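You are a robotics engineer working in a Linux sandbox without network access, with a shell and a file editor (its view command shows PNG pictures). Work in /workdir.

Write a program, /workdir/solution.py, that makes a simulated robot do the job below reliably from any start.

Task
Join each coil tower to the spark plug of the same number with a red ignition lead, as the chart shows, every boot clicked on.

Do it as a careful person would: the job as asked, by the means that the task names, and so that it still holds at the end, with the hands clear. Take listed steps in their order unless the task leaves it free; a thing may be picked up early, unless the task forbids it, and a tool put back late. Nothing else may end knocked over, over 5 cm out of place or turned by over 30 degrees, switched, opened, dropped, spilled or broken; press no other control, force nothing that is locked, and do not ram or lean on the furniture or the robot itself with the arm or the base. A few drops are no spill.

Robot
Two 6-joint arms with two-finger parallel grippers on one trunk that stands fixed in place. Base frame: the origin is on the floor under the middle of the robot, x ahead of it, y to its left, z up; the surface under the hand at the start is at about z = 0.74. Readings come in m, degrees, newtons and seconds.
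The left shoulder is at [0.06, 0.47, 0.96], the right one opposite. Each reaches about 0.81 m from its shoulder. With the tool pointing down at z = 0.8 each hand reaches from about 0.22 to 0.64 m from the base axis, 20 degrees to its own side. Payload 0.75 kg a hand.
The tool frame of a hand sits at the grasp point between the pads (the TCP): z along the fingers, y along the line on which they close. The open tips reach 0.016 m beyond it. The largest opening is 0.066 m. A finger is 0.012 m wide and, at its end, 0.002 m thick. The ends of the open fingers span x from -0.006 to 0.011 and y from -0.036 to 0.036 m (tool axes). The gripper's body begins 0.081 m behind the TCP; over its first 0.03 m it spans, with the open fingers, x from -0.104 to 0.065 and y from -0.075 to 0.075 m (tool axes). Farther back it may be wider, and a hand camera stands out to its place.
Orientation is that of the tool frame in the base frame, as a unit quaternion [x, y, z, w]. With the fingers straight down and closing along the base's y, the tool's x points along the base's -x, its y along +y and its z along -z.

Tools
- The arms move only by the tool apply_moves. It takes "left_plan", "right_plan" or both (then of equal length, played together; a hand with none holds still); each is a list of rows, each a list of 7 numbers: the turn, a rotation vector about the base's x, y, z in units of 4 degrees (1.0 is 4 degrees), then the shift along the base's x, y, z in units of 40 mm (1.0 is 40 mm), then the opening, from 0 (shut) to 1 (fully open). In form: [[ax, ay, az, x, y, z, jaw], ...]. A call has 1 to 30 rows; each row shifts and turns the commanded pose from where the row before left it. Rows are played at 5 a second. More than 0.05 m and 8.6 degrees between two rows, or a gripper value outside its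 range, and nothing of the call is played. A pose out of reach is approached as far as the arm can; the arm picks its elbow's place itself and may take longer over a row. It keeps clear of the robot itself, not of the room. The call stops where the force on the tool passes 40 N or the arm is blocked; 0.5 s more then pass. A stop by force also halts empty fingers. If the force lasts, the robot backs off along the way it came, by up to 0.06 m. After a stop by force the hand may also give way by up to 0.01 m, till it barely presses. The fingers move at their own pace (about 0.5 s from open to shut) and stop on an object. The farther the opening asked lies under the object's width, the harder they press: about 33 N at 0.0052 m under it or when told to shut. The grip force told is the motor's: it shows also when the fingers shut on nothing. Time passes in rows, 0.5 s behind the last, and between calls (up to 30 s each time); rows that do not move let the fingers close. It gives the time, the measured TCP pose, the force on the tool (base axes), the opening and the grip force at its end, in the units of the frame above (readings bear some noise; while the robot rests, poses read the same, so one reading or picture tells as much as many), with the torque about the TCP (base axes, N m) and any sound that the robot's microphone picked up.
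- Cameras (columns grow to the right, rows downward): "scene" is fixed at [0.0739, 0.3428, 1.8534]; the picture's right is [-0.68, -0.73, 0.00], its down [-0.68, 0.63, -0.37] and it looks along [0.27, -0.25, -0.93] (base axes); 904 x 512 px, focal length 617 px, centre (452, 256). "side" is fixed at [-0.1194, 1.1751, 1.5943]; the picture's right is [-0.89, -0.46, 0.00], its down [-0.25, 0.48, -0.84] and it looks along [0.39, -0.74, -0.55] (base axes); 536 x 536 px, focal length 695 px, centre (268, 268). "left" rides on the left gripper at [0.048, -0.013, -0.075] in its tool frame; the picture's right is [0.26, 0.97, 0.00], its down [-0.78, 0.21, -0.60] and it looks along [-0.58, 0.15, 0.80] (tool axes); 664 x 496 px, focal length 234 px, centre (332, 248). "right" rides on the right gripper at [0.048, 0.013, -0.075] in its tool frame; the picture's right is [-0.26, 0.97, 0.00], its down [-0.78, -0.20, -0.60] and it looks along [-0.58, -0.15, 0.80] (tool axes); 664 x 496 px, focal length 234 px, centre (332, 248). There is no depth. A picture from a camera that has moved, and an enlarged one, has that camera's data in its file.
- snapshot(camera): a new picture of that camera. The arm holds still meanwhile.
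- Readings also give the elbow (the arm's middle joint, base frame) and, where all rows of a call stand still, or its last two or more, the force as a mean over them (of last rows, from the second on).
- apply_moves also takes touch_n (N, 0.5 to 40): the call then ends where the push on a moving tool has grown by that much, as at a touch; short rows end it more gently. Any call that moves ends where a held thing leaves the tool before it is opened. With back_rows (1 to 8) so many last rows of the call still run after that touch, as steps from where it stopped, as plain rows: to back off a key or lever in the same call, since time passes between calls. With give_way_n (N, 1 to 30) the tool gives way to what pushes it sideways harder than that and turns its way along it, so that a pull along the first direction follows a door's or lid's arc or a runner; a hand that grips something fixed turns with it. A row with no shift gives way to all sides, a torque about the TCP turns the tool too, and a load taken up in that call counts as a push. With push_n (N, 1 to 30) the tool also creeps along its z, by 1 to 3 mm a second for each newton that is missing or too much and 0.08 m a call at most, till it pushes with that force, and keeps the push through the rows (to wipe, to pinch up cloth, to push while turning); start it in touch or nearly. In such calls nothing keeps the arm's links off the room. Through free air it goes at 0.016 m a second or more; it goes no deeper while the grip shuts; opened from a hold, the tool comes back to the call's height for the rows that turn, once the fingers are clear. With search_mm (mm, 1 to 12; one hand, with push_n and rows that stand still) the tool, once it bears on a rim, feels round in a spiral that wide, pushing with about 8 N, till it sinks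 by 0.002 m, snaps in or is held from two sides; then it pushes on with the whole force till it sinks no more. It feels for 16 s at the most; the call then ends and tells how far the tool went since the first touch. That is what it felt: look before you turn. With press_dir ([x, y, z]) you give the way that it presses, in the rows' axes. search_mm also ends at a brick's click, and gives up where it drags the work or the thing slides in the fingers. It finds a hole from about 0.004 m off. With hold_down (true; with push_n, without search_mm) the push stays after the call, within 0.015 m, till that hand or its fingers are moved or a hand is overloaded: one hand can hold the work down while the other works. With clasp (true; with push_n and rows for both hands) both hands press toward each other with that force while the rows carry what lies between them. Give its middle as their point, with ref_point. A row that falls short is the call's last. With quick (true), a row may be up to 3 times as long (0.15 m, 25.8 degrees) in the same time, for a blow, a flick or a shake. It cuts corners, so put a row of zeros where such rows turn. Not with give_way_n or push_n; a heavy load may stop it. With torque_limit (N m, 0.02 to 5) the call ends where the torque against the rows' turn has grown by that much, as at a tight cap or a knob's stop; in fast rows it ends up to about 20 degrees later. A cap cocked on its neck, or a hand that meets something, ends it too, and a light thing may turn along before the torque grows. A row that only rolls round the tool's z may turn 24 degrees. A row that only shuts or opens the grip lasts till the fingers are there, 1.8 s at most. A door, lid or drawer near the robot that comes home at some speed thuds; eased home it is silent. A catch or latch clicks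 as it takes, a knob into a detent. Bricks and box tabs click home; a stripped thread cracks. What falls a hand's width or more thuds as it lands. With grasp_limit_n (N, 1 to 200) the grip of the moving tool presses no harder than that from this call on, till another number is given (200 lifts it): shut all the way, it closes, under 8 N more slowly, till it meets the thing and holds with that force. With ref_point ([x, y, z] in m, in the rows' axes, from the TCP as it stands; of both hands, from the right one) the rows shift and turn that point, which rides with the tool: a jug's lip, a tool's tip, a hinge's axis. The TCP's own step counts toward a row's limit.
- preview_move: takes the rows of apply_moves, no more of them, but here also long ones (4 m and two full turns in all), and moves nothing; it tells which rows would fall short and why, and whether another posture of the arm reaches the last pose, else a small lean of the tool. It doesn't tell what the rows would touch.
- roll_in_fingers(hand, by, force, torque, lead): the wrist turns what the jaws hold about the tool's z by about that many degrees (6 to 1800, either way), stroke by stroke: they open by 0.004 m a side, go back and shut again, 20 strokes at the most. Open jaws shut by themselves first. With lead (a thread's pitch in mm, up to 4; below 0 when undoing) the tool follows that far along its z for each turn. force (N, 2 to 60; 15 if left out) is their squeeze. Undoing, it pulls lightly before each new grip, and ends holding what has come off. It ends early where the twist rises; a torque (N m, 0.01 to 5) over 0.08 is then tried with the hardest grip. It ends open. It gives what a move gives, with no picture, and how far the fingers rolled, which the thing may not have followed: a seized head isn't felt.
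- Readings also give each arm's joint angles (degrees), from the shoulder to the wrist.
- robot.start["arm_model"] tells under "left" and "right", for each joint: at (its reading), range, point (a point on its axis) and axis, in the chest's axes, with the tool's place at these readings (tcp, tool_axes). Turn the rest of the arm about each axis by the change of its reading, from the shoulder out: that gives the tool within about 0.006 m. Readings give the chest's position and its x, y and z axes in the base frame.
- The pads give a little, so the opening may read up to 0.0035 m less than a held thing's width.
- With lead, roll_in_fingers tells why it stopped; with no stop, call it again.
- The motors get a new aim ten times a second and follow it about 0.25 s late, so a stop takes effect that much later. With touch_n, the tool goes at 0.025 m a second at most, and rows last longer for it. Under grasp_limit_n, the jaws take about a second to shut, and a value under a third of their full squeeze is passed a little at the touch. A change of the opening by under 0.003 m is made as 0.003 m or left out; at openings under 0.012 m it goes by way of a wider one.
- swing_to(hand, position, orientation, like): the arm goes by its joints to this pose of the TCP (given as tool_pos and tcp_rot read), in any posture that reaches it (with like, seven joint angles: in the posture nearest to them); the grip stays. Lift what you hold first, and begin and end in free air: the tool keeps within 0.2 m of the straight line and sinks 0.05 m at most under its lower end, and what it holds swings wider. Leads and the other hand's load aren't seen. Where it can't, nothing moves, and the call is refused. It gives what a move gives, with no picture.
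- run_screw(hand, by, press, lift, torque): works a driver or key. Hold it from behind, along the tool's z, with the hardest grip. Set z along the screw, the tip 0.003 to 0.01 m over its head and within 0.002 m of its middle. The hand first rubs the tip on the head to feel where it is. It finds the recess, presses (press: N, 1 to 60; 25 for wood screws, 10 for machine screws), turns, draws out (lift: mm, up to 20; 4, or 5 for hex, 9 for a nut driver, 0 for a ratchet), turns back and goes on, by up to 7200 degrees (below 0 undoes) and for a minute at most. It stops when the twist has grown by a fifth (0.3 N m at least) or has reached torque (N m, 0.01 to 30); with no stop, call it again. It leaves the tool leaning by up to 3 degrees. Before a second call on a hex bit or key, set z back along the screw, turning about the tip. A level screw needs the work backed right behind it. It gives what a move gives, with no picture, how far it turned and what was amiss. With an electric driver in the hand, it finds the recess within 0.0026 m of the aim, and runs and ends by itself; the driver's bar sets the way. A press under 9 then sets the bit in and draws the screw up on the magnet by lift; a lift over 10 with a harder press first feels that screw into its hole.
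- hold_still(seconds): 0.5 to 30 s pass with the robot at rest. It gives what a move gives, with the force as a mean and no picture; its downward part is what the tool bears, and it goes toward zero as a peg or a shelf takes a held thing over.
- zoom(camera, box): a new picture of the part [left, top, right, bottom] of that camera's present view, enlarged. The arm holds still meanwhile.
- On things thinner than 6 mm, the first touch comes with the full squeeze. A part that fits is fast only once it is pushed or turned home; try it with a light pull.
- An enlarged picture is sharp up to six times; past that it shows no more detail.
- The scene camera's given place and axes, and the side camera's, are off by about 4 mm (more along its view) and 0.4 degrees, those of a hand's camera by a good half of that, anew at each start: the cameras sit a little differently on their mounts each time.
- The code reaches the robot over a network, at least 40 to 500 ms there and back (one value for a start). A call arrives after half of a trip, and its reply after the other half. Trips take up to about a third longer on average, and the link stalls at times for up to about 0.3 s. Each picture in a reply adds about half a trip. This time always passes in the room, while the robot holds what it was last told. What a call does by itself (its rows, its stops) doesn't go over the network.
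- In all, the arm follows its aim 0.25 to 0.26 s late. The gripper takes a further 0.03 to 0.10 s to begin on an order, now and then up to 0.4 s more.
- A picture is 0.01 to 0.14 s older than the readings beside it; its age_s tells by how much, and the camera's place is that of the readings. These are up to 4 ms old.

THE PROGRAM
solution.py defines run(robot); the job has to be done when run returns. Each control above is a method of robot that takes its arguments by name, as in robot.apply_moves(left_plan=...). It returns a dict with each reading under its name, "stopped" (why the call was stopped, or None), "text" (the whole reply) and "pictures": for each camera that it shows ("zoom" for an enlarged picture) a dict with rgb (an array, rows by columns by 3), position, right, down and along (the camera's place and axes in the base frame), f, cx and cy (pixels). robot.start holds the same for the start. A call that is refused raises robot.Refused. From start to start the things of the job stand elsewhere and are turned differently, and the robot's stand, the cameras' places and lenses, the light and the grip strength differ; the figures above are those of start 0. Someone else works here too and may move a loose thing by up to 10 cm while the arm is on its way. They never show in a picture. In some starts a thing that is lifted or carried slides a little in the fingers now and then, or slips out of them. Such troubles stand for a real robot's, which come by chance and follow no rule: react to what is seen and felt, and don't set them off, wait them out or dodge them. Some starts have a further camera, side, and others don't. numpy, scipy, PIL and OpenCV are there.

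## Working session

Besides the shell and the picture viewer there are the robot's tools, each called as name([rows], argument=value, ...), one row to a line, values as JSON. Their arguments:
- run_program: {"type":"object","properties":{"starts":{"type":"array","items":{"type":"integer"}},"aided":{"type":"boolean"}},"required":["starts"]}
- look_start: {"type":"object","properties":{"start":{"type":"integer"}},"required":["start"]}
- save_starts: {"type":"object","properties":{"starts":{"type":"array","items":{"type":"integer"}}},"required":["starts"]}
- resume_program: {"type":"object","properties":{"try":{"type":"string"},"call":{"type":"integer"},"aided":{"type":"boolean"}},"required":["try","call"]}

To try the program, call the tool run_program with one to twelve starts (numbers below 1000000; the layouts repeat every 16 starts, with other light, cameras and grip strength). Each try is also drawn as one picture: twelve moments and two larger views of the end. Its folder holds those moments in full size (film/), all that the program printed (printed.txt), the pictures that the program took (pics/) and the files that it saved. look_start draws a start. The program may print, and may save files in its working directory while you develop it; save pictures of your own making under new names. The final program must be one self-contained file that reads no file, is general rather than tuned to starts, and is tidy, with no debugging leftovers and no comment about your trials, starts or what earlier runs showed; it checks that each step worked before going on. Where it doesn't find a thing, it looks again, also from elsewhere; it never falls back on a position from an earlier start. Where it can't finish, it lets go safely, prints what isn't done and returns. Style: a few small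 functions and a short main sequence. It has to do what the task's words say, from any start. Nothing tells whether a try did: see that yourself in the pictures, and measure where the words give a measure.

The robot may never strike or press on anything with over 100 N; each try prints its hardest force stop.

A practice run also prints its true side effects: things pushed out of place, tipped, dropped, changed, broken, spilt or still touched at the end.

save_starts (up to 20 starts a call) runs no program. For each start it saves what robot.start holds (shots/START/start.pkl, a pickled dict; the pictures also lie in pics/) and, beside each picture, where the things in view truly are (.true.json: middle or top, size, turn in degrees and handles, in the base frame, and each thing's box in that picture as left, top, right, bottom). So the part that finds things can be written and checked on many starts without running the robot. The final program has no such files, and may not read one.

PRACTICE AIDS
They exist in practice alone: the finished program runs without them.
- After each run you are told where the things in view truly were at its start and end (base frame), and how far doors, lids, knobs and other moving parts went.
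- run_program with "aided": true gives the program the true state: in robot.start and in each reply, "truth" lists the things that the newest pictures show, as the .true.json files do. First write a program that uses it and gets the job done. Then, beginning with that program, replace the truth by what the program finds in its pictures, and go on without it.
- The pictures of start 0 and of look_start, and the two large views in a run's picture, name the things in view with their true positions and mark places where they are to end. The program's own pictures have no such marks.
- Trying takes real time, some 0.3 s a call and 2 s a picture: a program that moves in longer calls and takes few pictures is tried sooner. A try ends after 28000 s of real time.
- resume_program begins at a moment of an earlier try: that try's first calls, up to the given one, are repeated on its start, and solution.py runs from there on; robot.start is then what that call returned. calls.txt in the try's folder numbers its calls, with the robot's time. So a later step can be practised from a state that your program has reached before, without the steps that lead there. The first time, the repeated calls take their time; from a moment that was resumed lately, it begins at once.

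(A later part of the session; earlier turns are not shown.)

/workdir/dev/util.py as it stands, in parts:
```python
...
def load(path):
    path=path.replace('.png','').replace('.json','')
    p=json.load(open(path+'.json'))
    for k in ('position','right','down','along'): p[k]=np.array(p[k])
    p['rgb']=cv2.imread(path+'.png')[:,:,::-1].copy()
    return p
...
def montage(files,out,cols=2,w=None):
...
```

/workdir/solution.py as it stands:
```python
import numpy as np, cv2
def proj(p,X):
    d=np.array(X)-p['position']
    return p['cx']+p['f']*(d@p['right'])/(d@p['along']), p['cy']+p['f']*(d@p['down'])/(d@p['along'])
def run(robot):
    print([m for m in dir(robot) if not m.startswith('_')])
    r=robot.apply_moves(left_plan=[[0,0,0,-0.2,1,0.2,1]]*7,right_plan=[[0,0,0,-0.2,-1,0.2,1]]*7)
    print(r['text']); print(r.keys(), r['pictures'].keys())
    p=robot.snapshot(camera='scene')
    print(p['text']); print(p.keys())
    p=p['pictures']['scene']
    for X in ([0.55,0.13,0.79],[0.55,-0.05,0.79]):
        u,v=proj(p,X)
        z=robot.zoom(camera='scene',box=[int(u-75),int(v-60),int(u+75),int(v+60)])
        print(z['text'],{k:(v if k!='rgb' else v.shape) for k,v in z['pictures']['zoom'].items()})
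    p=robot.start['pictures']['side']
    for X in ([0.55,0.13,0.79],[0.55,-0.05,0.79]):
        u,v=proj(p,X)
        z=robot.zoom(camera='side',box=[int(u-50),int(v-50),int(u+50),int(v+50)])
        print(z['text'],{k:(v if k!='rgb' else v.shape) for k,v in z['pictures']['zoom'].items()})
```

```bash
cd /workdir
cat > dev/base.py <<'E'
import numpy as np, cv2, time, pickle
from scipy.spatial.transform import Rotation as Rot
np.set_printoptions(precision=4,suppress=True,linewidth=200)
DOWN=np.diag([-1.,1,-1])
def tool_rot(yaw,pitch,roll=0):
    return Rot.from_euler('ZXY',[yaw,roll,-pitch],degrees=True).as_matrix()@DOWN
class Hand:
    def __init__(s,robot,name,state):
        s.robot,s.name,s.state=robot,name,state; s.jaw=1.0
    def get(s,k): return np.array(s.state['r'][s.name+'_'+k])
    @property
    def pos(s): return s.get('tool_pos')
    @property
    def rot(s): return Rot.from_quat(s.get('tcp_rot')).as_matrix()
    def rows(s,rows,**kw):
        r=s.robot.apply_moves(**{s.name+'_plan':[[float(x) for x in w] for w in rows]},**kw); s.state['r']=r
        if r['stopped']: print('STOP',r['stopped'])
        return r
    def shift(s,d,w=(0,0,0),step=0.03,turn=6,n=None,**kw):
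        d=np.array(d,float);w=np.array(w,float)
        n=n or int(max(1,np.ceil(np.linalg.norm(d)/step),np.ceil(np.degrees(np.linalg.norm(w))/turn)))
        return s.rows([[*(np.degrees(w)/4/n),*(d/0.04/n),s.jaw]]*n,**kw)
    def go(s,pos,R=None,**kw):
        w=(0,0,0) if R is None else Rot.from_matrix(R@s.rot.T).as_rotvec()
        return s.shift(np.array(pos)-s.pos,w,**kw)
    def grip(s,jaw,**kw):
        s.jaw=jaw; return s.rows([[0,0,0,0,0,0,jaw]],**kw)
    def show(s,tag=''):
        e=Rot.from_matrix(s.rot@DOWN).as_euler('ZXY',degrees=True)
        print(tag,s.name,'t',s.state['r']['time_s'],'p',s.pos,'ypr',np.round([e[0],-e[2],e[1]],2),'F',s.get('force'),'w',s.get('gripper_width'),s.get('grasp_force'),'q',s.get('joint angles'))
def proj(p,X):
    d=np.asarray(X,float)-p['position'];z=d@p['along']
    return np.stack([p['cx']+p['f']*(d@p['right'])/z,p['cy']+p['f']*(d@p['down'])/z],-1)
def zoom_at(robot,cam,p,X,k):
    u,v=proj(p,X);h,w=p['rgb'].shape[:2]
    return robot.zoom(camera=cam,box=[int(u-w/k/2),int(v-h/k/2),int(u+w/k/2),int(v+h/k/2)])
def boots(r):
    return [(t['name'][:4],t['centre'],t['yaw'],t['tilt']) for t in r.get('truth',[]) if 'boot' in t['name']]
E
cat > dev/e1.py <<'E'
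def run(robot):
    import os; print(os.getcwd(), os.path.exists('/workdir/dev/base.py'))
    st={'r':robot.start}; L=Hand(robot,'left',st); R=Hand(robot,'right',st)
    R.go([0.28,-0.4,1.0])
    B=np.array([0.62,0.372,0.751]); Rg=tool_rot(-29,25)
    L.go(B+[-0.04,0.02,0.12],Rg); L.show('hi')
    robot.snapshot(camera='left')
    L.jaw=0.6
    L.go(B+[0,0,0.04],Rg); L.show('mid'); L.go(B+[0,0,0.04],Rg); L.show('mid')
    robot.snapshot(camera='left')
    zoom_at(robot,'side',robot.start['pictures']['side'],B+[0,0,0.06],4)
    L.go(B+[0,0,0.004],Rg,step=0.01); L.show('low')
    robot.snapshot(camera='left')
    zoom_at(robot,'side',robot.start['pictures']['side'],B+[0,0,0.03],6)
    L.grip(0); L.show('grip')
    r=robot.snapshot(camera='left'); print(boots(r))
    L.go(B+[-0.02,0,0.08],Rg); L.show('lift')
    r=robot.snapshot(camera='left'); print(boots(r))
    L.go([0.42,0.3,0.83],tool_rot(0,25)); L.go([0.42,0.24,0.80],tool_rot(0,25)); L.show('pre')
    r=robot.snapshot(camera='left'); print(boots(r))
    L.go([0.455,0.24,0.796],tool_rot(0,25)); L.show('pre2')
    r=robot.snapshot(camera='left'); print(boots(r))
    zoom_at(robot,'side',robot.start['pictures']['side'],[0.47,0.24,0.83],6)
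    zoom_at(robot,'scene',robot.start['pictures']['scene'],[0.47,0.24,0.80],4)
    for ax in range(3):
        for sg in (1,-1,1):
            p0=L.pos; o=[]
            for i in range(5):
                L.shift(np.eye(3)[ax]*0.001*sg); o.append((L.pos-p0)*1000)
            print('axis',ax,sg,np.round(o,1).tolist())
    print(st['r']['text'])
E
cat dev/base.py dev/e1.py > solution.py
```

```text
(no output)
```

run_program(starts=[0], aided=true)

```text
start 0: the program ran to its end; ended at 51 s after 66 calls; force stops 0; side effects: ht lead2 coil is still touched; picture: runs/003_start0/film.png
truly, at the start (base frame, m): red ignition lead middle [0.447, 0.582, 0.746]; grey coil boot middle [0.584, 0.53, 0.751], turned 82.0 degrees; black plug boot middle [0.591, 0.567, 0.75], turned 73.0 degrees; red ignition lead middle [0.476, 0.415, 0.744]; grey coil boot middle [0.62, 0.372, 0.75], turned -119.0 degrees; black plug boot middle [0.585, 0.318, 0.749], turned -119.0 degrees; red ignition lead middle [0.316, -0.101, 0.746]; grey coil boot middle [0.472, -0.12, 0.75], turned -109.0 degrees; black plug boot middle [0.423, -0.202, 0.75], turned -118.0 degrees; red ignition lead middle [0.422, -0.192, 0.744]; grey coil boot middle [0.572, -0.174, 0.75], turned -96.0 degrees; black plug boot middle [0.559, -0.237, 0.749], turned -94.0 degrees
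truly, at the end (base frame, m): red ignition lead middle [0.447, 0.582, 0.746]; grey coil boot middle [0.584, 0.53, 0.751], turned 82.0 degrees; black plug boot middle [0.591, 0.567, 0.75], turned 73.0 degrees; red ignition lead middle [0.31, 0.215, 0.754]; grey coil boot middle [0.456, 0.236, 0.784], turned -88.0 degrees; black plug boot middle [0.411, 0.297, 0.75], turned -42.0 degrees; red ignition lead middle [0.316, -0.101, 0.746]; grey coil boot middle [0.472, -0.12, 0.75], turned -109.0 degrees; black plug boot middle [0.423, -0.202, 0.75], turned -118.0 degrees; red ignition lead middle [0.422, -0.192, 0.744]; grey coil boot middle [0.572, -0.174, 0.75], turned -96.0 degrees; black plug boot middle [0.559, -0.237, 0.749], turned -94.0 degrees; ignition lead chart middle [0.78, 0.059, 0.873], turned -86.0 degrees
0, 96), ('blac', [0.591, 0.567, 0.75], 73.0, 95), ('grey', [0.415, 0.244, 0.793], -87.0, 89), ('blac', [0.412, 0.297, 0.75], -62.0, 90), ('grey', [0.472, -0.12, 0.75], -109.0, 90), ('blac', [0.423, -0.202, 0.75], -118.0, 87), ('grey', [0.572, -0.174, 0.75], -96.0, 90), ('blac', [0.559, -0.237, 0.749], -94.0, 90)]
pre2 left t 16.7 p [0.4524 0.2344 0.7964] ypr [-0.14 24.96 -0.09] F [-3.6  3.5  1.2] w 0.0187 32.6 q [ 37.3  26.7   0.  111.5 -35.4  25.9  67.1]
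[('grey', [0.584, 0.53, 0.751], 82.0, 96), ('blac', [0.591, 0.567, 0.75], 73.0, 95), ('grey', [0.45, 0.232, 0.787], -88.0, 88), ('blac', [0.411, 0.297, 0.75], -45.0, 90), ('grey', [0.472, -0.12, 0.75], -109.0, 90), ('blac', [0.423, -0.202, 0.75], -118.0, 87), ('grey', [0.572, -0.174, 0.75], -96.0, 90), ('blac', [0.559, -0.237, 0.749], -94.0, 90)]
axis 0 1 [[0.5, -0.4, -0.1], [1.8, -1.3, -0.3], [1.9, -1.3, -0.4], [2.9, 0.1, -0.9], [3.3, -0.1, -0.7]]
axis 0 -1 [[0.0, 0.0, 0.0], [0.0, 0.0, 0.0], [0.1, 0.0, 0.1], [0.2, 0.1, 0.1], [0.5, 0.2, 0.3]]
axis 0 1 [[0.0, 0.0, 0.0], [-0.2, -0.1, -0.1], [-0.4, -0.2, -0.2], [-0.4, -0.2, -0.2], [-0.4, -0.3, -0.2]]
axis 1 1 [[0.0, 0.0, 0.0], [0.0, 0.2, 0.0], [0.8, 1.3, -0.1], [1.6, 2.3, -0.1], [2.9, 3.1, 0.3]]
axis 1 -1 [[0.0, 0.0, 0.0], [-0.4, 0.5, -0.1], [-0.3, 0.6, 0.0], [-0.4, 0.7, -0.9], [0.4, 0.3, -1.8]]
axis 1 1 [[-0.1, 0.0, 0.0], [-0.1, 0.0, 0.0], [0.0, -0.4, 0.1], [-0.1, -0.6, 0.3], [0.8, -1.3, 0.5]]
axis 2 1 [[-0.3, 0.1, -0.1], [-0.3, 0.1, -0.1], [-1.2, 0.7, -0.6], [-1.3, 0.9, -0.8], [-1.9, 1.4, -1.1]]
axis 2 -1 [[-0.2, 0.2, 0.2], [-0.2, 0.3, 0.2], [0.0, 0.2, 0.4], [0.7, -0.3, 0.8], [1.2, -0.6, 1.1]]
axis 2 1 [[0.0, 0.3, -0.2], [-0.5, 0.7, -0.5], [-0.8, 1.0, -0.5], [-0.9, 1.1, -0.6], [-1.2, 1.3, -0.8]]
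time_s: 51.1
left_tool_pos: [0.458, 0.2384, 0.794]
left_tcp_rot: [0.004, 0.977, -0.001, 0.213]
left_force: [2.7, -3.1, -3.7]
left_moment: [-0.08, -0.05, 0.04]
left_gripper_width: 0.0187
left_grasp_force: 32.8
left_joint angles: [36.2, 27.3, 0.0, 110.8, -34.3, 25.5, 64.8]
left_elbow: [0.2141, 0.357, 1.1989]
right_tool_pos: [0.2805, -0.3996, 1.0101]
right_tcp_rot: [-0.003, 1.0, -0.002, -0.004]
right_force: [2.7, 1.7, 0.6]
right_moment: [0.02, -0.04, -0.05]
right_gripper_width: 0.066
right_grasp_force: 0.1
right_joint angles: [17.7, -23.0, 0.0, 122.5, 0.0, 81.1, 17.3]
right_elbow: [0.0012, -0.4889, 1.2589]
left joints allow a turn about the tool's z of: [240.0, -110.0]
chest position: [0.0, 0.0002, 0.96]
chest axes: [[1.0, 0.0, 0.0], [0.0, 1.0, 0.0], [0.0, 0.0, 1.0]]
```

```bash
cd /workdir; grep -v '^\[' runs/003_start0/printed.txt | head -12 | cut -c1-250; grep -o "('grey', \[0\.[456][0-9]*, 0\.[23][^)]*)" runs/003_start0/printed.txt; ls runs/003_start0/pics/*.png; python3 -c "
import sys; sys.path.insert(0,'dev')
from util import *
f=sorted(glob.glob('runs/003_start0/pics/*.png'))[4:]
montage([x for x in f if 'left' in x][1:],'pics/a.png',3,600)
montage([x for x in f if 'zoom' in x],'pics/b.png',2,600)
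"
```

```text
/workdir/runs/003_start0 True
hi left t 6.5 p [0.5714 0.3881 0.8687] ypr [-29.46  24.03  -1.58] F [-5.9 -1.1  1.3] w 0.066 0.0 q [  4.8  26.2   0.   94.2  17.6  39.4 -36. ]
mid left t 7.9 p [0.6208 0.3781 0.7886] ypr [-28.94  25.27   0.08] F [-6.6  0.9  1.1] w 0.04 0.0 q [  5.9  41.8   0.   83.7  18.2  32.3 -36.6]
mid left t 8.7 p [0.6205 0.3721 0.7893] ypr [-28.87  24.87  -0.28] F [-3.9  1.3  0.7] w 0.04 0.0 q [  6.6  42.    0.   83.1  17.4  33.  -35.1]
low left t 10.2 p [0.6205 0.3728 0.758 ] ypr [-28.82  24.93  -0.03] F [-2.8  0.6  1.8] w 0.04 0.0 q [  6.6  45.7   0.   83.1  18.9  29.3 -37. ]
grip left t 11.3 p [0.6223 0.3719 0.7587] ypr [-29.06  25.5    0.17] F [-0.8 -0.1  1.6] w 0.0187 32.9 q [  6.6  45.7   0.   83.1  19.6  28.8 -37.9]
lift left t 12.5 p [0.5999 0.3747 0.8191] ypr [-29.01  24.53   0.15] F [ 6.6 -0.5 -2.7] w 0.0187 33.2 q [  6.8  35.5   0.   88.8  16.1  33.9 -34. ]
pre left t 15.7 p [0.4174 0.2465 0.8032] ypr [ 0.46 25.07  0.48] F [-2.5  3.6  2.2] w 0.0187 33.0 q [ 39.7  21.6   0.  119.4 -40.8  25.3  75.1]
pre2 left t 16.7 p [0.4524 0.2344 0.7964] ypr [-0.14 24.96 -0.09] F [-3.6  3.5  1.2] w 0.0187 32.6 q [ 37.3  26.7   0.  111.5 -35.4  25.9  67.1]
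axis 0 1 [[0.5, -0.4, -0.1], [1.8, -1.3, -0.3], [1.9, -1.3, -0.4], [2.9, 0.1, -0.9], [3.3, -0.1, -0.7]]
axis 0 -1 [[0.0, 0.0, 0.0], [0.0, 0.0, 0.0], [0.1, 0.0, 0.1], [0.2, 0.1, 0.1], [0.5, 0.2, 0.3]]
axis 0 1 [[0.0, 0.0, 0.0], [-0.2, -0.1, -0.1], [-0.4, -0.2, -0.2], [-0.4, -0.2, -0.2], [-0.4, -0.3, -0.2]]
('grey', [0.623, 0.375, 0.75], -117.0, 91)
('grey', [0.6, 0.377, 0.811], -117.0, 90)
('grey', [0.415, 0.244, 0.793], -87.0, 89)
('grey', [0.45, 0.232, 0.787], -88.0, 88)
runs/003_start0/pics/000_left.png
runs/003_start0/pics/000_right.png
runs/003_start0/pics/000_scene.png
runs/003_start0/pics/000_side.png
runs/003_start0/pics/004_left.png
runs/003_start0/pics/007_left.png
runs/003_start0/pics/008_zoom.png
runs/003_start0/pics/010_left.png
runs/003_start0/pics/011_zoom.png
runs/003_start0/pics/013_left.png
runs/003_start0/pics/016_left.png
runs/003_start0/pics/019_left.png
runs/003_start0/pics/021_left.png
runs/003_start0/pics/022_zoom.png
runs/003_start0/pics/023_zoom.png
```

View /workdir/pics/a.png

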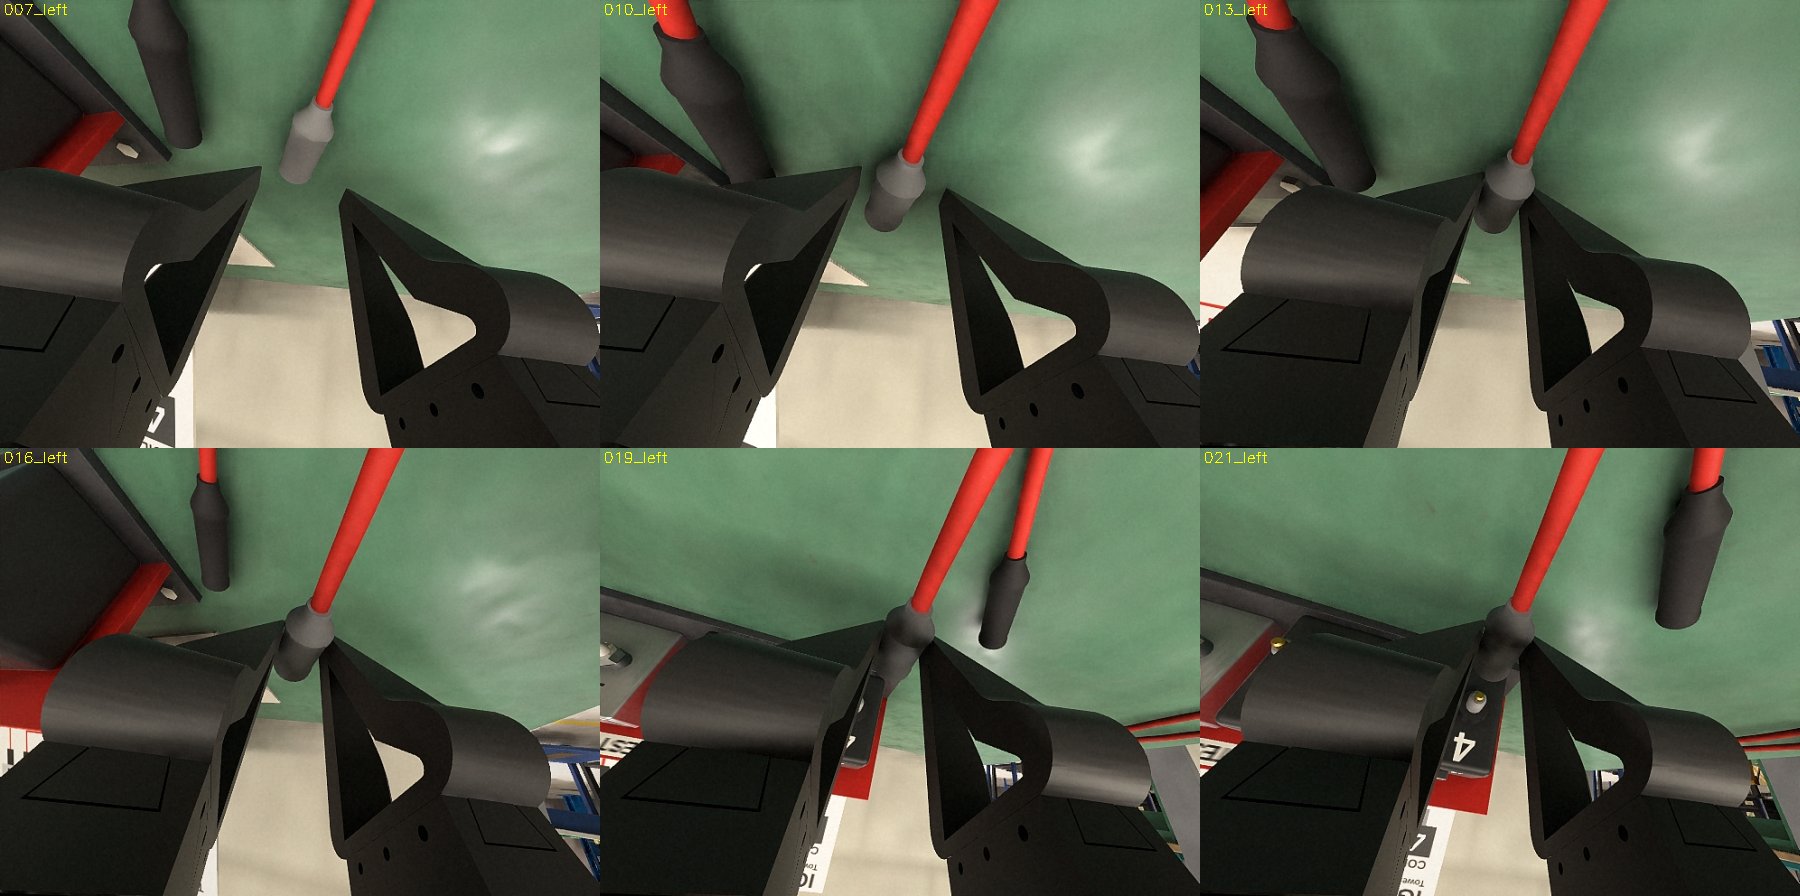

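View /workdir/pics/b.png

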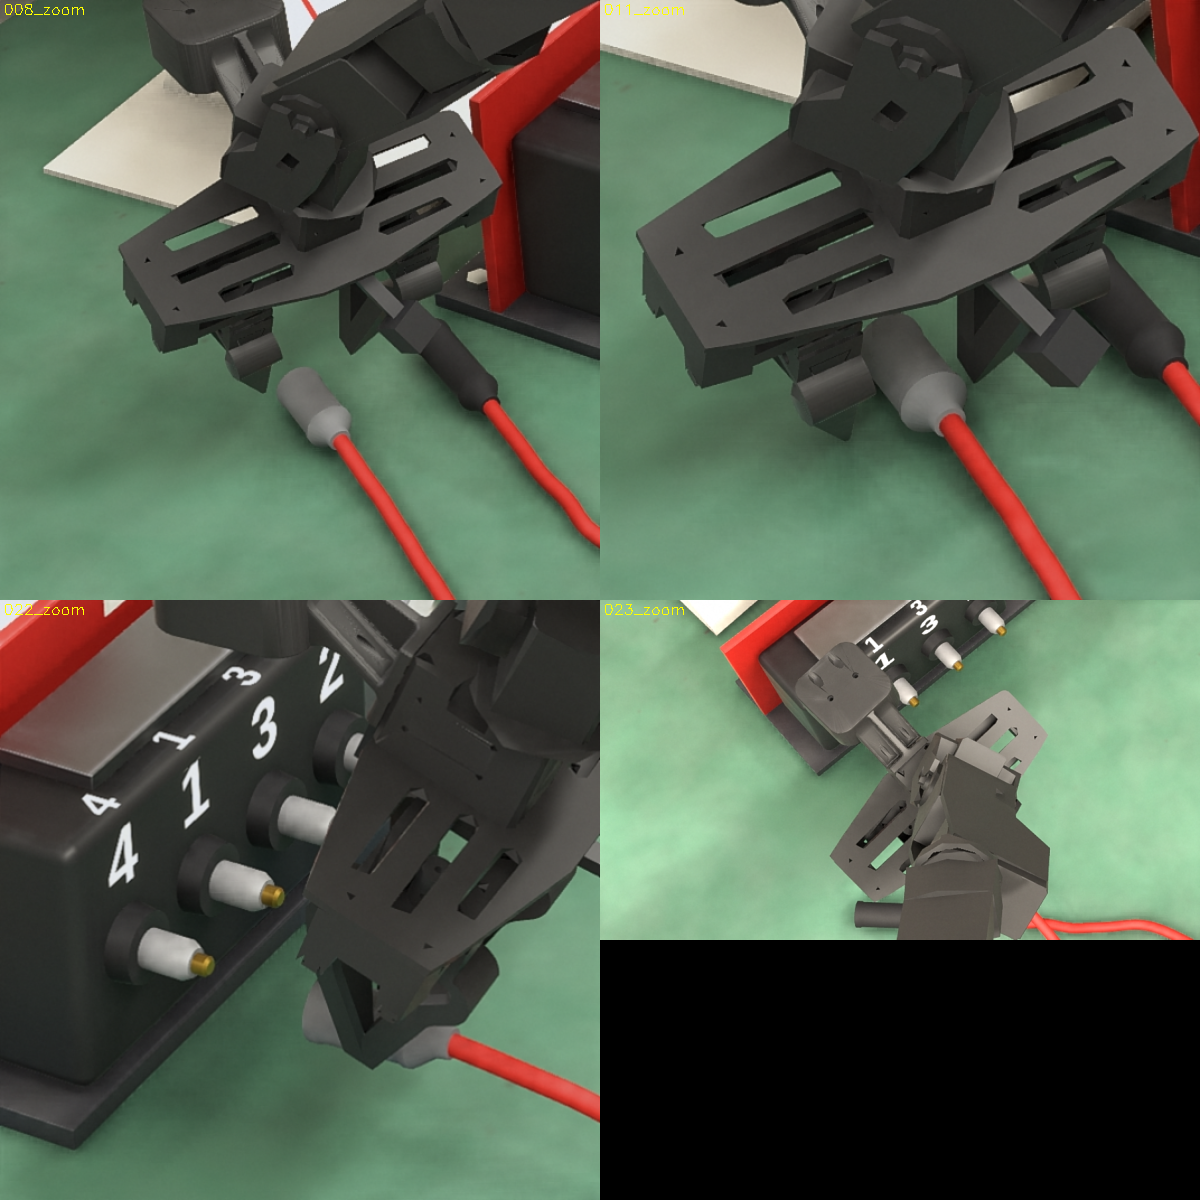

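```bash
cd /workdir; cat >> dev/base.py <<'E'
class Kin:
    J=[0,1,3,4,5,6]
    def __init__(s,m,chest):
        s.at=np.radians(np.array(m['at'])[s.J]); s.pt=np.array(m['point'])[s.J]+chest
        a=np.array(m['axis'])[s.J]; s.ax=a/np.linalg.norm(a,axis=1)[:,None]
        s.tcp=np.array(m['tcp'])+chest; s.R=Rot.from_matrix(np.array(m['tool_axes']).T).as_matrix()
        s.lim=np.radians(np.array(m['range'])[s.J])
    def fk(s,q):
        R=np.eye(3);t=np.zeros(3);A=[];P=[]
        for a,p,d in zip(s.ax,s.pt,q-s.at):
            A.append(R@a);P.append(R@p+t)
            Q=cv2.Rodrigues(a*d)[0]; t=t+R@(p-Q@p); R=R@Q
        x=R@s.tcp+t;A=np.array(A)
        return x,R@s.R,np.vstack([np.cross(A,x-np.array(P)).T,A.T])
    def ik(s,x,R,q):
        q=np.array(q,float)
        for i in range(40):
            y,Q,J=s.fk(q); e=np.r_[x-y,0.2*cv2.Rodrigues(R@Q.T)[0].ravel()]
            if np.abs(e).max()<1e-6: break
            J[3:]*=0.2
            d=np.linalg.solve(J.T@J+1e-6*np.eye(6),J.T@e); q+=d*min(1,0.4/np.abs(d).max())
        return q,np.linalg.norm(e)
E
cat > dev/e2.py <<'E'
def run(robot):
    st={'r':robot.start}; L=Hand(robot,'left',st); R=Hand(robot,'right',st)
    R.go([0.28,-0.4,1.0])
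    x=np.array([0.42,0.2,0.86]); Q=tool_rot(0,25)
    r=robot.swing_to(hand='left',position=x.tolist(),orientation=Rot.from_matrix(Q).as_quat().tolist()); st['r']=r; L.show('swing')
    print(robot.preview_move(left_plan=[[0,0,0,1,0,0,1]]*12)['text'])
    log=[];rng=np.random.default_rng(0);x0=x.copy();Q0=Q.copy()
    def to(xn,Qn):
        nonlocal x,Q
        L.shift(xn-x,Rot.from_matrix(Qn@Q.T).as_rotvec()); x,Q=xn,Qn
        log.append((x,Q,{k:v for k,v in st['r'].items() if k not in('pictures','text','truth')}))
    for i in range(70):
        s=0.012 if i<40 else 0.004
        to(x0+rng.normal(0,s,3),Rot.from_rotvec(rng.normal(0,s*2.5,3)).as_matrix()@Q0)
        if i%10==9: to(x,Q); to(x,Q)
    for xn,ypr in [([0.44,0.2,0.86],(0,10)),([0.46,0.2,0.84],(0,0)),([0.45,0.2,0.82],(0,25)),([0.45,0.26,0.84],(-25,10)),([0.45,0.12,0.84],(20,10)),([0.45,0.05,0.84],(-15,25)),([0.45,0.03,0.86],(-35,25)),([0.5,0.2,0.94],(0,0)),([0.48,0.1,0.94],(-20,10)),([0.42,0.12,0.94],(-10,0))]:
        to(np.array(xn),tool_rot(*ypr)); L.show('pic'); robot.zoom(camera='left',box=[166,124,498,372])
    pickle.dump(log,open('log.pkl','wb'))
    to(np.array([0.5,0.35,0.95]),tool_rot(0,0))
    to(np.array([0.62,0.36,0.90]),tool_rot(-90,0,0))
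    to(np.array([0.60,0.44,0.80]),tool_rot(-90,0,0)); L.show('boot'); r=robot.snapshot(camera='left')
    zoom_at(robot,'left',r['pictures']['left'],[0.62,0.372,0.75],4)
    to(np.array([0.60,0.40,0.90]),tool_rot(-90,0,0))
    to(np.array([0.56,0.40,0.90]),tool_rot(-170,0,0))
    to(np.array([0.64,0.40,0.82]),tool_rot(-170,0,-20)); L.show('boot'); r=robot.snapshot(camera='left')
    zoom_at(robot,'left',r['pictures']['left'],[0.62,0.372,0.75],4)
    zoom_at(robot,'left',r['pictures']['left'],[0.585,0.318,0.75],4)
E
cat dev/base.py dev/e2.py > solution.py
```

```text
(no output)
```

run_program(starts=[0], aided=true)

```text
start 0: the program ran to its end; ended at 102 s after 118 calls; force stops 0; side effects: none; picture: runs/004_start0/film.png
truly, at the start (base frame, m): red ignition lead middle [0.447, 0.582, 0.746]; grey coil boot middle [0.584, 0.53, 0.751], turned 82.0 degrees; black plug boot middle [0.591, 0.567, 0.75], turned 73.0 degrees; red ignition lead middle [0.476, 0.415, 0.744]; grey coil boot middle [0.62, 0.372, 0.75], turned -119.0 degrees; black plug boot middle [0.585, 0.318, 0.749], turned -119.0 degrees; red ignition lead middle [0.316, -0.101, 0.746]; grey coil boot middle [0.472, -0.12, 0.75], turned -109.0 degrees; black plug boot middle [0.423, -0.202, 0.75], turned -118.0 degrees; red ignition lead middle [0.422, -0.192, 0.744]; grey coil boot middle [0.572, -0.174, 0.75], turned -96.0 degrees; black plug boot middle [0.559, -0.237, 0.749], turned -94.0 degrees
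truly, at the end (base frame, m): red ignition lead middle [0.447, 0.582, 0.746]; grey coil boot middle [0.584, 0.53, 0.751], turned 82.0 degrees; black plug boot middle [0.591, 0.567, 0.75], turned 73.0 degrees; red ignition lead middle [0.476, 0.415, 0.744]; grey coil boot middle [0.62, 0.372, 0.75], turned -119.0 degrees; black plug boot middle [0.585, 0.318, 0.749], turned -119.0 degrees; red ignition lead middle [0.316, -0.101, 0.746]; grey coil boot middle [0.472, -0.12, 0.75], turned -109.0 degrees; black plug boot middle [0.423, -0.202, 0.75], turned -118.0 degrees; red ignition lead middle [0.422, -0.192, 0.744]; grey coil boot middle [0.572, -0.174, 0.75], turned -96.0 degrees; black plug boot middle [0.559, -0.237, 0.749], turned -94.0 degrees; ignition lead chart middle [0.78, 0.059, 0.873], turned -86.0 degrees
swing left t 4.8 p [0.4175 0.1982 0.8573] ypr [-0.18 24.24  0.27] F [ 0.5 -2.1  2.7] w 0.066 0.0 q [ 44.7  18.6   0.  109.8 -28.7  37.6  65.2]
left hand would fall short: row 7, 8, 9, 10, 11, 12 (row 7: joint 2 at its end (1 is at the shoulder); short by 0.018 m and 0.0 degrees; no clear posture reaches the last pose from here)
pic left t 73.4 p [0.4347 0.2007 0.852 ] ypr [-0.18  9.17  0.59] F [-4.5  3.4  1. ] w 0.066 0.1 q [38.4 25.2  0.  96.4 -7.8 51.8 42.5]
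pic left t 74.5 p [0.4547 0.2012 0.8326] ypr [ 0.11 -0.8   0.8 ] F [-4.8  1.6  0.7] w 0.066 0.0 q [34.3 34.1  0.  84.3 -0.2 62.7 34.4]
pic left t 76.1 p [0.4476 0.2048 0.805 ] ypr [ 0.37 23.19  1.21] F [ 4.8 -2.7 -2.7] w 0.066 0.1 q [ 41.1  28.1   0.  105.8 -30.5  32.7  65.1]
pic left t 77.7 p [0.4415 0.2633 0.823 ] ypr [-24.87   7.91   0.34] F [-0.6  0.3 -3.8] w 0.066 0.1 q [ 28.8  23.6   0.  105.8  -1.2  42.8   4.7]
pic left t 80.0 p [0.4452 0.1267 0.8314] ypr [19.75  9.08  1.33] F [-4.8  4.9  1. ] w 0.066 0.1 q [45.1 38.8  0.  76.4 -9.8 62.5 69.1]
pic left t 82.0 p [0.4515 0.0551 0.8341] ypr [-13.93  24.28   0.29] F [ 2.3 -0.8  1. ] w 0.066 0.0 q [ 51.8  39.6   0.   77.6 -21.   45.3  50.3]
pic left t 83.5 p [0.4427 0.0345 0.8367] ypr [-34.87  22.29   0.6 ] F [-2.3  1.3 -2.2] w 0.066 0.0 q [51.  39.7  0.  76.2 -9.8 43.2 21.9]
pic left t 85.7 p [0.4938 0.2023 0.9214] ypr [-0.48 -1.95  1.25] F [-2.8  0.9 -2.4] w 0.066 0.1 q [31.7 35.4  0.  64.1  0.  82.9 31.2]
pic left t 87.1 p [0.4751 0.1047 0.9307] ypr [-19.37   8.2    0.35] F [-7.1  5.7 -0.7] w 0.066 0.1 q [42.6 37.3  0.  59.3 -3.6 76.1 23.8]
pic left t 88.4 p [0.4217 0.1237 0.9235] ypr [-10.34  -1.37   1.14] F [ 6.5 -6.  -0.4] w 0.066 0.0 q [43.8 32.7  0.  68.2 -0.1 80.7 33.5]
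boot left t 95.9 p [0.5941 0.438  0.7871] ypr [-89.84  -0.08  -1.54] F [ 5.  -0.3 -0.3] w 0.066 0.1 q [  3.4  49.4   0.   64.8   0.   67.2 -86.4]
boot left t 102.2 p [0.6302 0.4031 0.8118] ypr [-170.08    1.89  -19.7 ] F [-9.5  1.4  2. ] w 0.066 0.1 q [  12.6   70.6    0.    20.1  -17.6   98.4 -158.4]
```

```bash
cd /workdir; cat > dev/a2.py <<'E'
import sys; sys.path.insert(0,'dev')
from base import *
s=pickle.load(open('shots/0/start.pkl','rb'))
K=Kin(s['arm_model']['left'],np.array(s['chest position']))
log=pickle.load(open('runs/004_start0/log.pkl','rb'))
D=[];T=[];Qs=[]
for x,Q,r in log:
    q0=np.radians(np.array(r['left_joint angles'])[K.J])
    qa,e=K.ik(np.array(r['left_tool_pos']),Rot.from_quat(r['left_tcp_rot']).as_matrix(),q0)
    qc,e=K.ik(x,Q,q0)
    y,_,J=K.fk(q0)
    tau=J.T@np.r_[r['left_force'],r['left_moment']]
    D.append(np.degrees(qc-q0));T.append(tau);Qs.append(np.degrees(q0))
    if len(D)<3 or len(D)>84: print(np.round((y-r['left_tool_pos'])*1000,1),np.round(np.degrees(qa-q0),2),np.round(D[-1],2),np.round(tau,2))
D=np.array(D);T=np.array(T);Qs=np.array(Qs)
im=np.full((900,1500,3),255,np.uint8)
for j in range(6):
    dq=np.diff(Qs[:84,j]);d=D[1:84,j];t=T[1:84,j]
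    print(j,'moved+',np.round([np.mean(d[dq>0.25]),np.std(d[dq>0.25])],2),'moved-',np.round([np.mean(d[dq<-0.25]),np.std(d[dq<-0.25])],2),'range',d.min().round(2),d.max().round(2),'tau',t.min().round(2),t.max().round(2),'fit',np.polyfit(np.radians(d),t,1))
    ox,oy=(j%3)*500+250,(j//3)*450+225
    cv2.line(im,(ox-240,oy),(ox+240,oy),(0,0,0));cv2.line(im,(ox,oy-220),(ox,oy+220),(0,0,0))
    for k in (-2,-1,1,2): cv2.line(im,(ox-5,oy-k*100),(ox+5,oy-k*100),(0,0,0))
    for a,b in zip(dq,d): cv2.circle(im,(int(ox+np.clip(a*40,-240,240)),int(oy-b*100)),3,(0,0,255),-1)
cv2.imwrite('pics/a.png',cv2.resize(im,None,fx=0.7,fy=0.7,interpolation=cv2.INTER_AREA))
E
python3 dev/a2.py;  python3 -c "
import sys; sys.path.insert(0,'dev')
from util import *
f=sorted(glob.glob('runs/004_start0/pics/*.png'))[4:]
print(f)
montage(f,'pics/b.png',4,440)
"
```

```text
[ 0.2  0.2 -0.2] [-0.01 -0.04  0.01  0.15 -0.04 -0.09] [ 0.2  -0.97 -0.63 -0.42 -0.03  0.75] [-0.33  0.53  0.37 -0.02  0.09 -0.01]
[ 0.1 -0.1  0.2] [-0.    0.01  0.03 -0.   -0.01 -0.04] [-0.19 -0.08 -0.21 -0.01 -0.37 -0.46] [ 0.17 -0.59 -0.51  0.08 -0.12  0.09]
[-0.2 -0.  -0.2] [-0.03  0.01 -0.08  0.05  0.09  0.03] [-0.36 -0.53 -0.84  0.05  0.36 -0.15] [-0.08  0.11  1.68  0.04  1.06  0.02]
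[0.3 0.4 0.1] [ 0.06  0.04 -0.06 -0.01  0.08  0.13] [-0.26 -0.44 -0.8   0.23  0.18 -0.42] [0.63 0.25 1.45 0.26 0.94 0.03]
[ 0.2 -0.1  0.1] [ 0.03  0.04 -0.07  0.05  0.16 -0.03] [ 0.38 -1.88  0.25 -0.87 -0.23  0.8 ] [-0.21  0.52 -1.27 -0.21 -0.71 -0.04]
[-0.   0.5 -0.2] [ 0.09  0.01 -0.06 -0.1   0.04  0.14] [-0.19 -1.56 -1.2   0.29  0.64 -0.53] [-0.05  1.67  1.17  0.06  0.17  0.06]
[-0.2  0.1  0.2] [ 0.01  0.05 -0.05 -0.07 -0.   -0.  ] [ 0.27 -0.12 -1.44 -0.4   0.06  0.63] [-0.21  0.31  1.89  0.08  1.3  -0.02]
[ 0.1 -0.1 -0. ] [ 0.02  0.02 -0.06 -0.05  0.12  0.06] [ 0.45 -0.47 -0.17 -0.13 -0.18 -0.51] [-0.77 -0.8  -0.96 -0.17 -0.31  0.13]
[ 0.2 -0.   0.3] [-0.03  0.01  0.03  0.18 -0.04 -0.14] [-0.31 -1.83 -0.64  0.14 -0.34 -0.55] [0.44 1.65 1.6  0.23 0.66 0.05]
[ 0.1  0.  -0.4] [ 0.02 -0.07  0.04 -0.03 -0.    0.03] [-0.14 -1.07 -1.84  0.02  0.56  0.31] [ 0.41  1.28  1.35  0.1   0.5  -0.05]
[ 0.1  0.4 -0.3] [ 0.05  0.02 -0.09 -0.04  0.04  0.06] [ 0.17 -0.07 -1.52 -0.36 -0.26 -0.41] [0.13 0.76 2.44 0.16 1.92 0.09]
[ 0.4 -0.2  0.4] [ 0.05  0.09 -0.08 -0.07  0.2   0.01] [ 0.41 -1.61 -0.38  0.13  0.44  0.66] [ 0.01 -0.14 -2.17 -0.1  -1.79 -0.09]
0 moved+ [0.26 0.18] moved- [-0.32  0.17] range -0.69 0.58 tau -0.89 0.8 fit [-23.3896  -0.0477]
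1 moved+ [-0.22  0.2 ] moved- [-1.53  0.2 ] range -2.01 0.25 tau -1.39 2.01 fit [-25.674   -0.1401]
2 moved+ [0.07 0.26] moved- [-1.11  0.24] range -1.64 0.48 tau -1.87 2.13 fit [-124.086    -0.9781]
3 moved+ [0.22 0.31] moved- [-0.31  0.32] range -0.92 0.74 tau -0.3 0.34 fit [9.1664 0.0319]
4 moved+ [0.15 0.24] moved- [-0.3   0.23] range -1.01 0.66 tau -1.09 1.09 fit [48.4732  0.1156]
5 moved+ [0.29 0.39] moved- [-0.42  0.33] range -0.92 1.18 tau -0.12 0.1 fit [-2.4922 -0.0016]
['runs/004_start0/pics/102_zoom.png', 'runs/004_start0/pics/104_zoom.png', 'runs/004_start0/pics/107_zoom.png', 'runs/004_start0/pics/109_zoom.png', 'runs/004_start0/pics/111_zoom.png', 'runs/004_start0/pics/114_zoom.png', 'runs/004_start0/pics/116_zoom.png', 'runs/004_start0/pics/118_zoom.png', 'runs/004_start0/pics/121_zoom.png', 'runs/004_start0/pics/123_zoom.png', 'runs/004_start0/pics/128_left.png', 'runs/004_start0/pics/129_zoom.png', 'runs/004_start0/pics/134_left.png', 'runs/004_start0/pics/135_zoom.png', 'runs/004_start0/pics/136_zoom.png']
```

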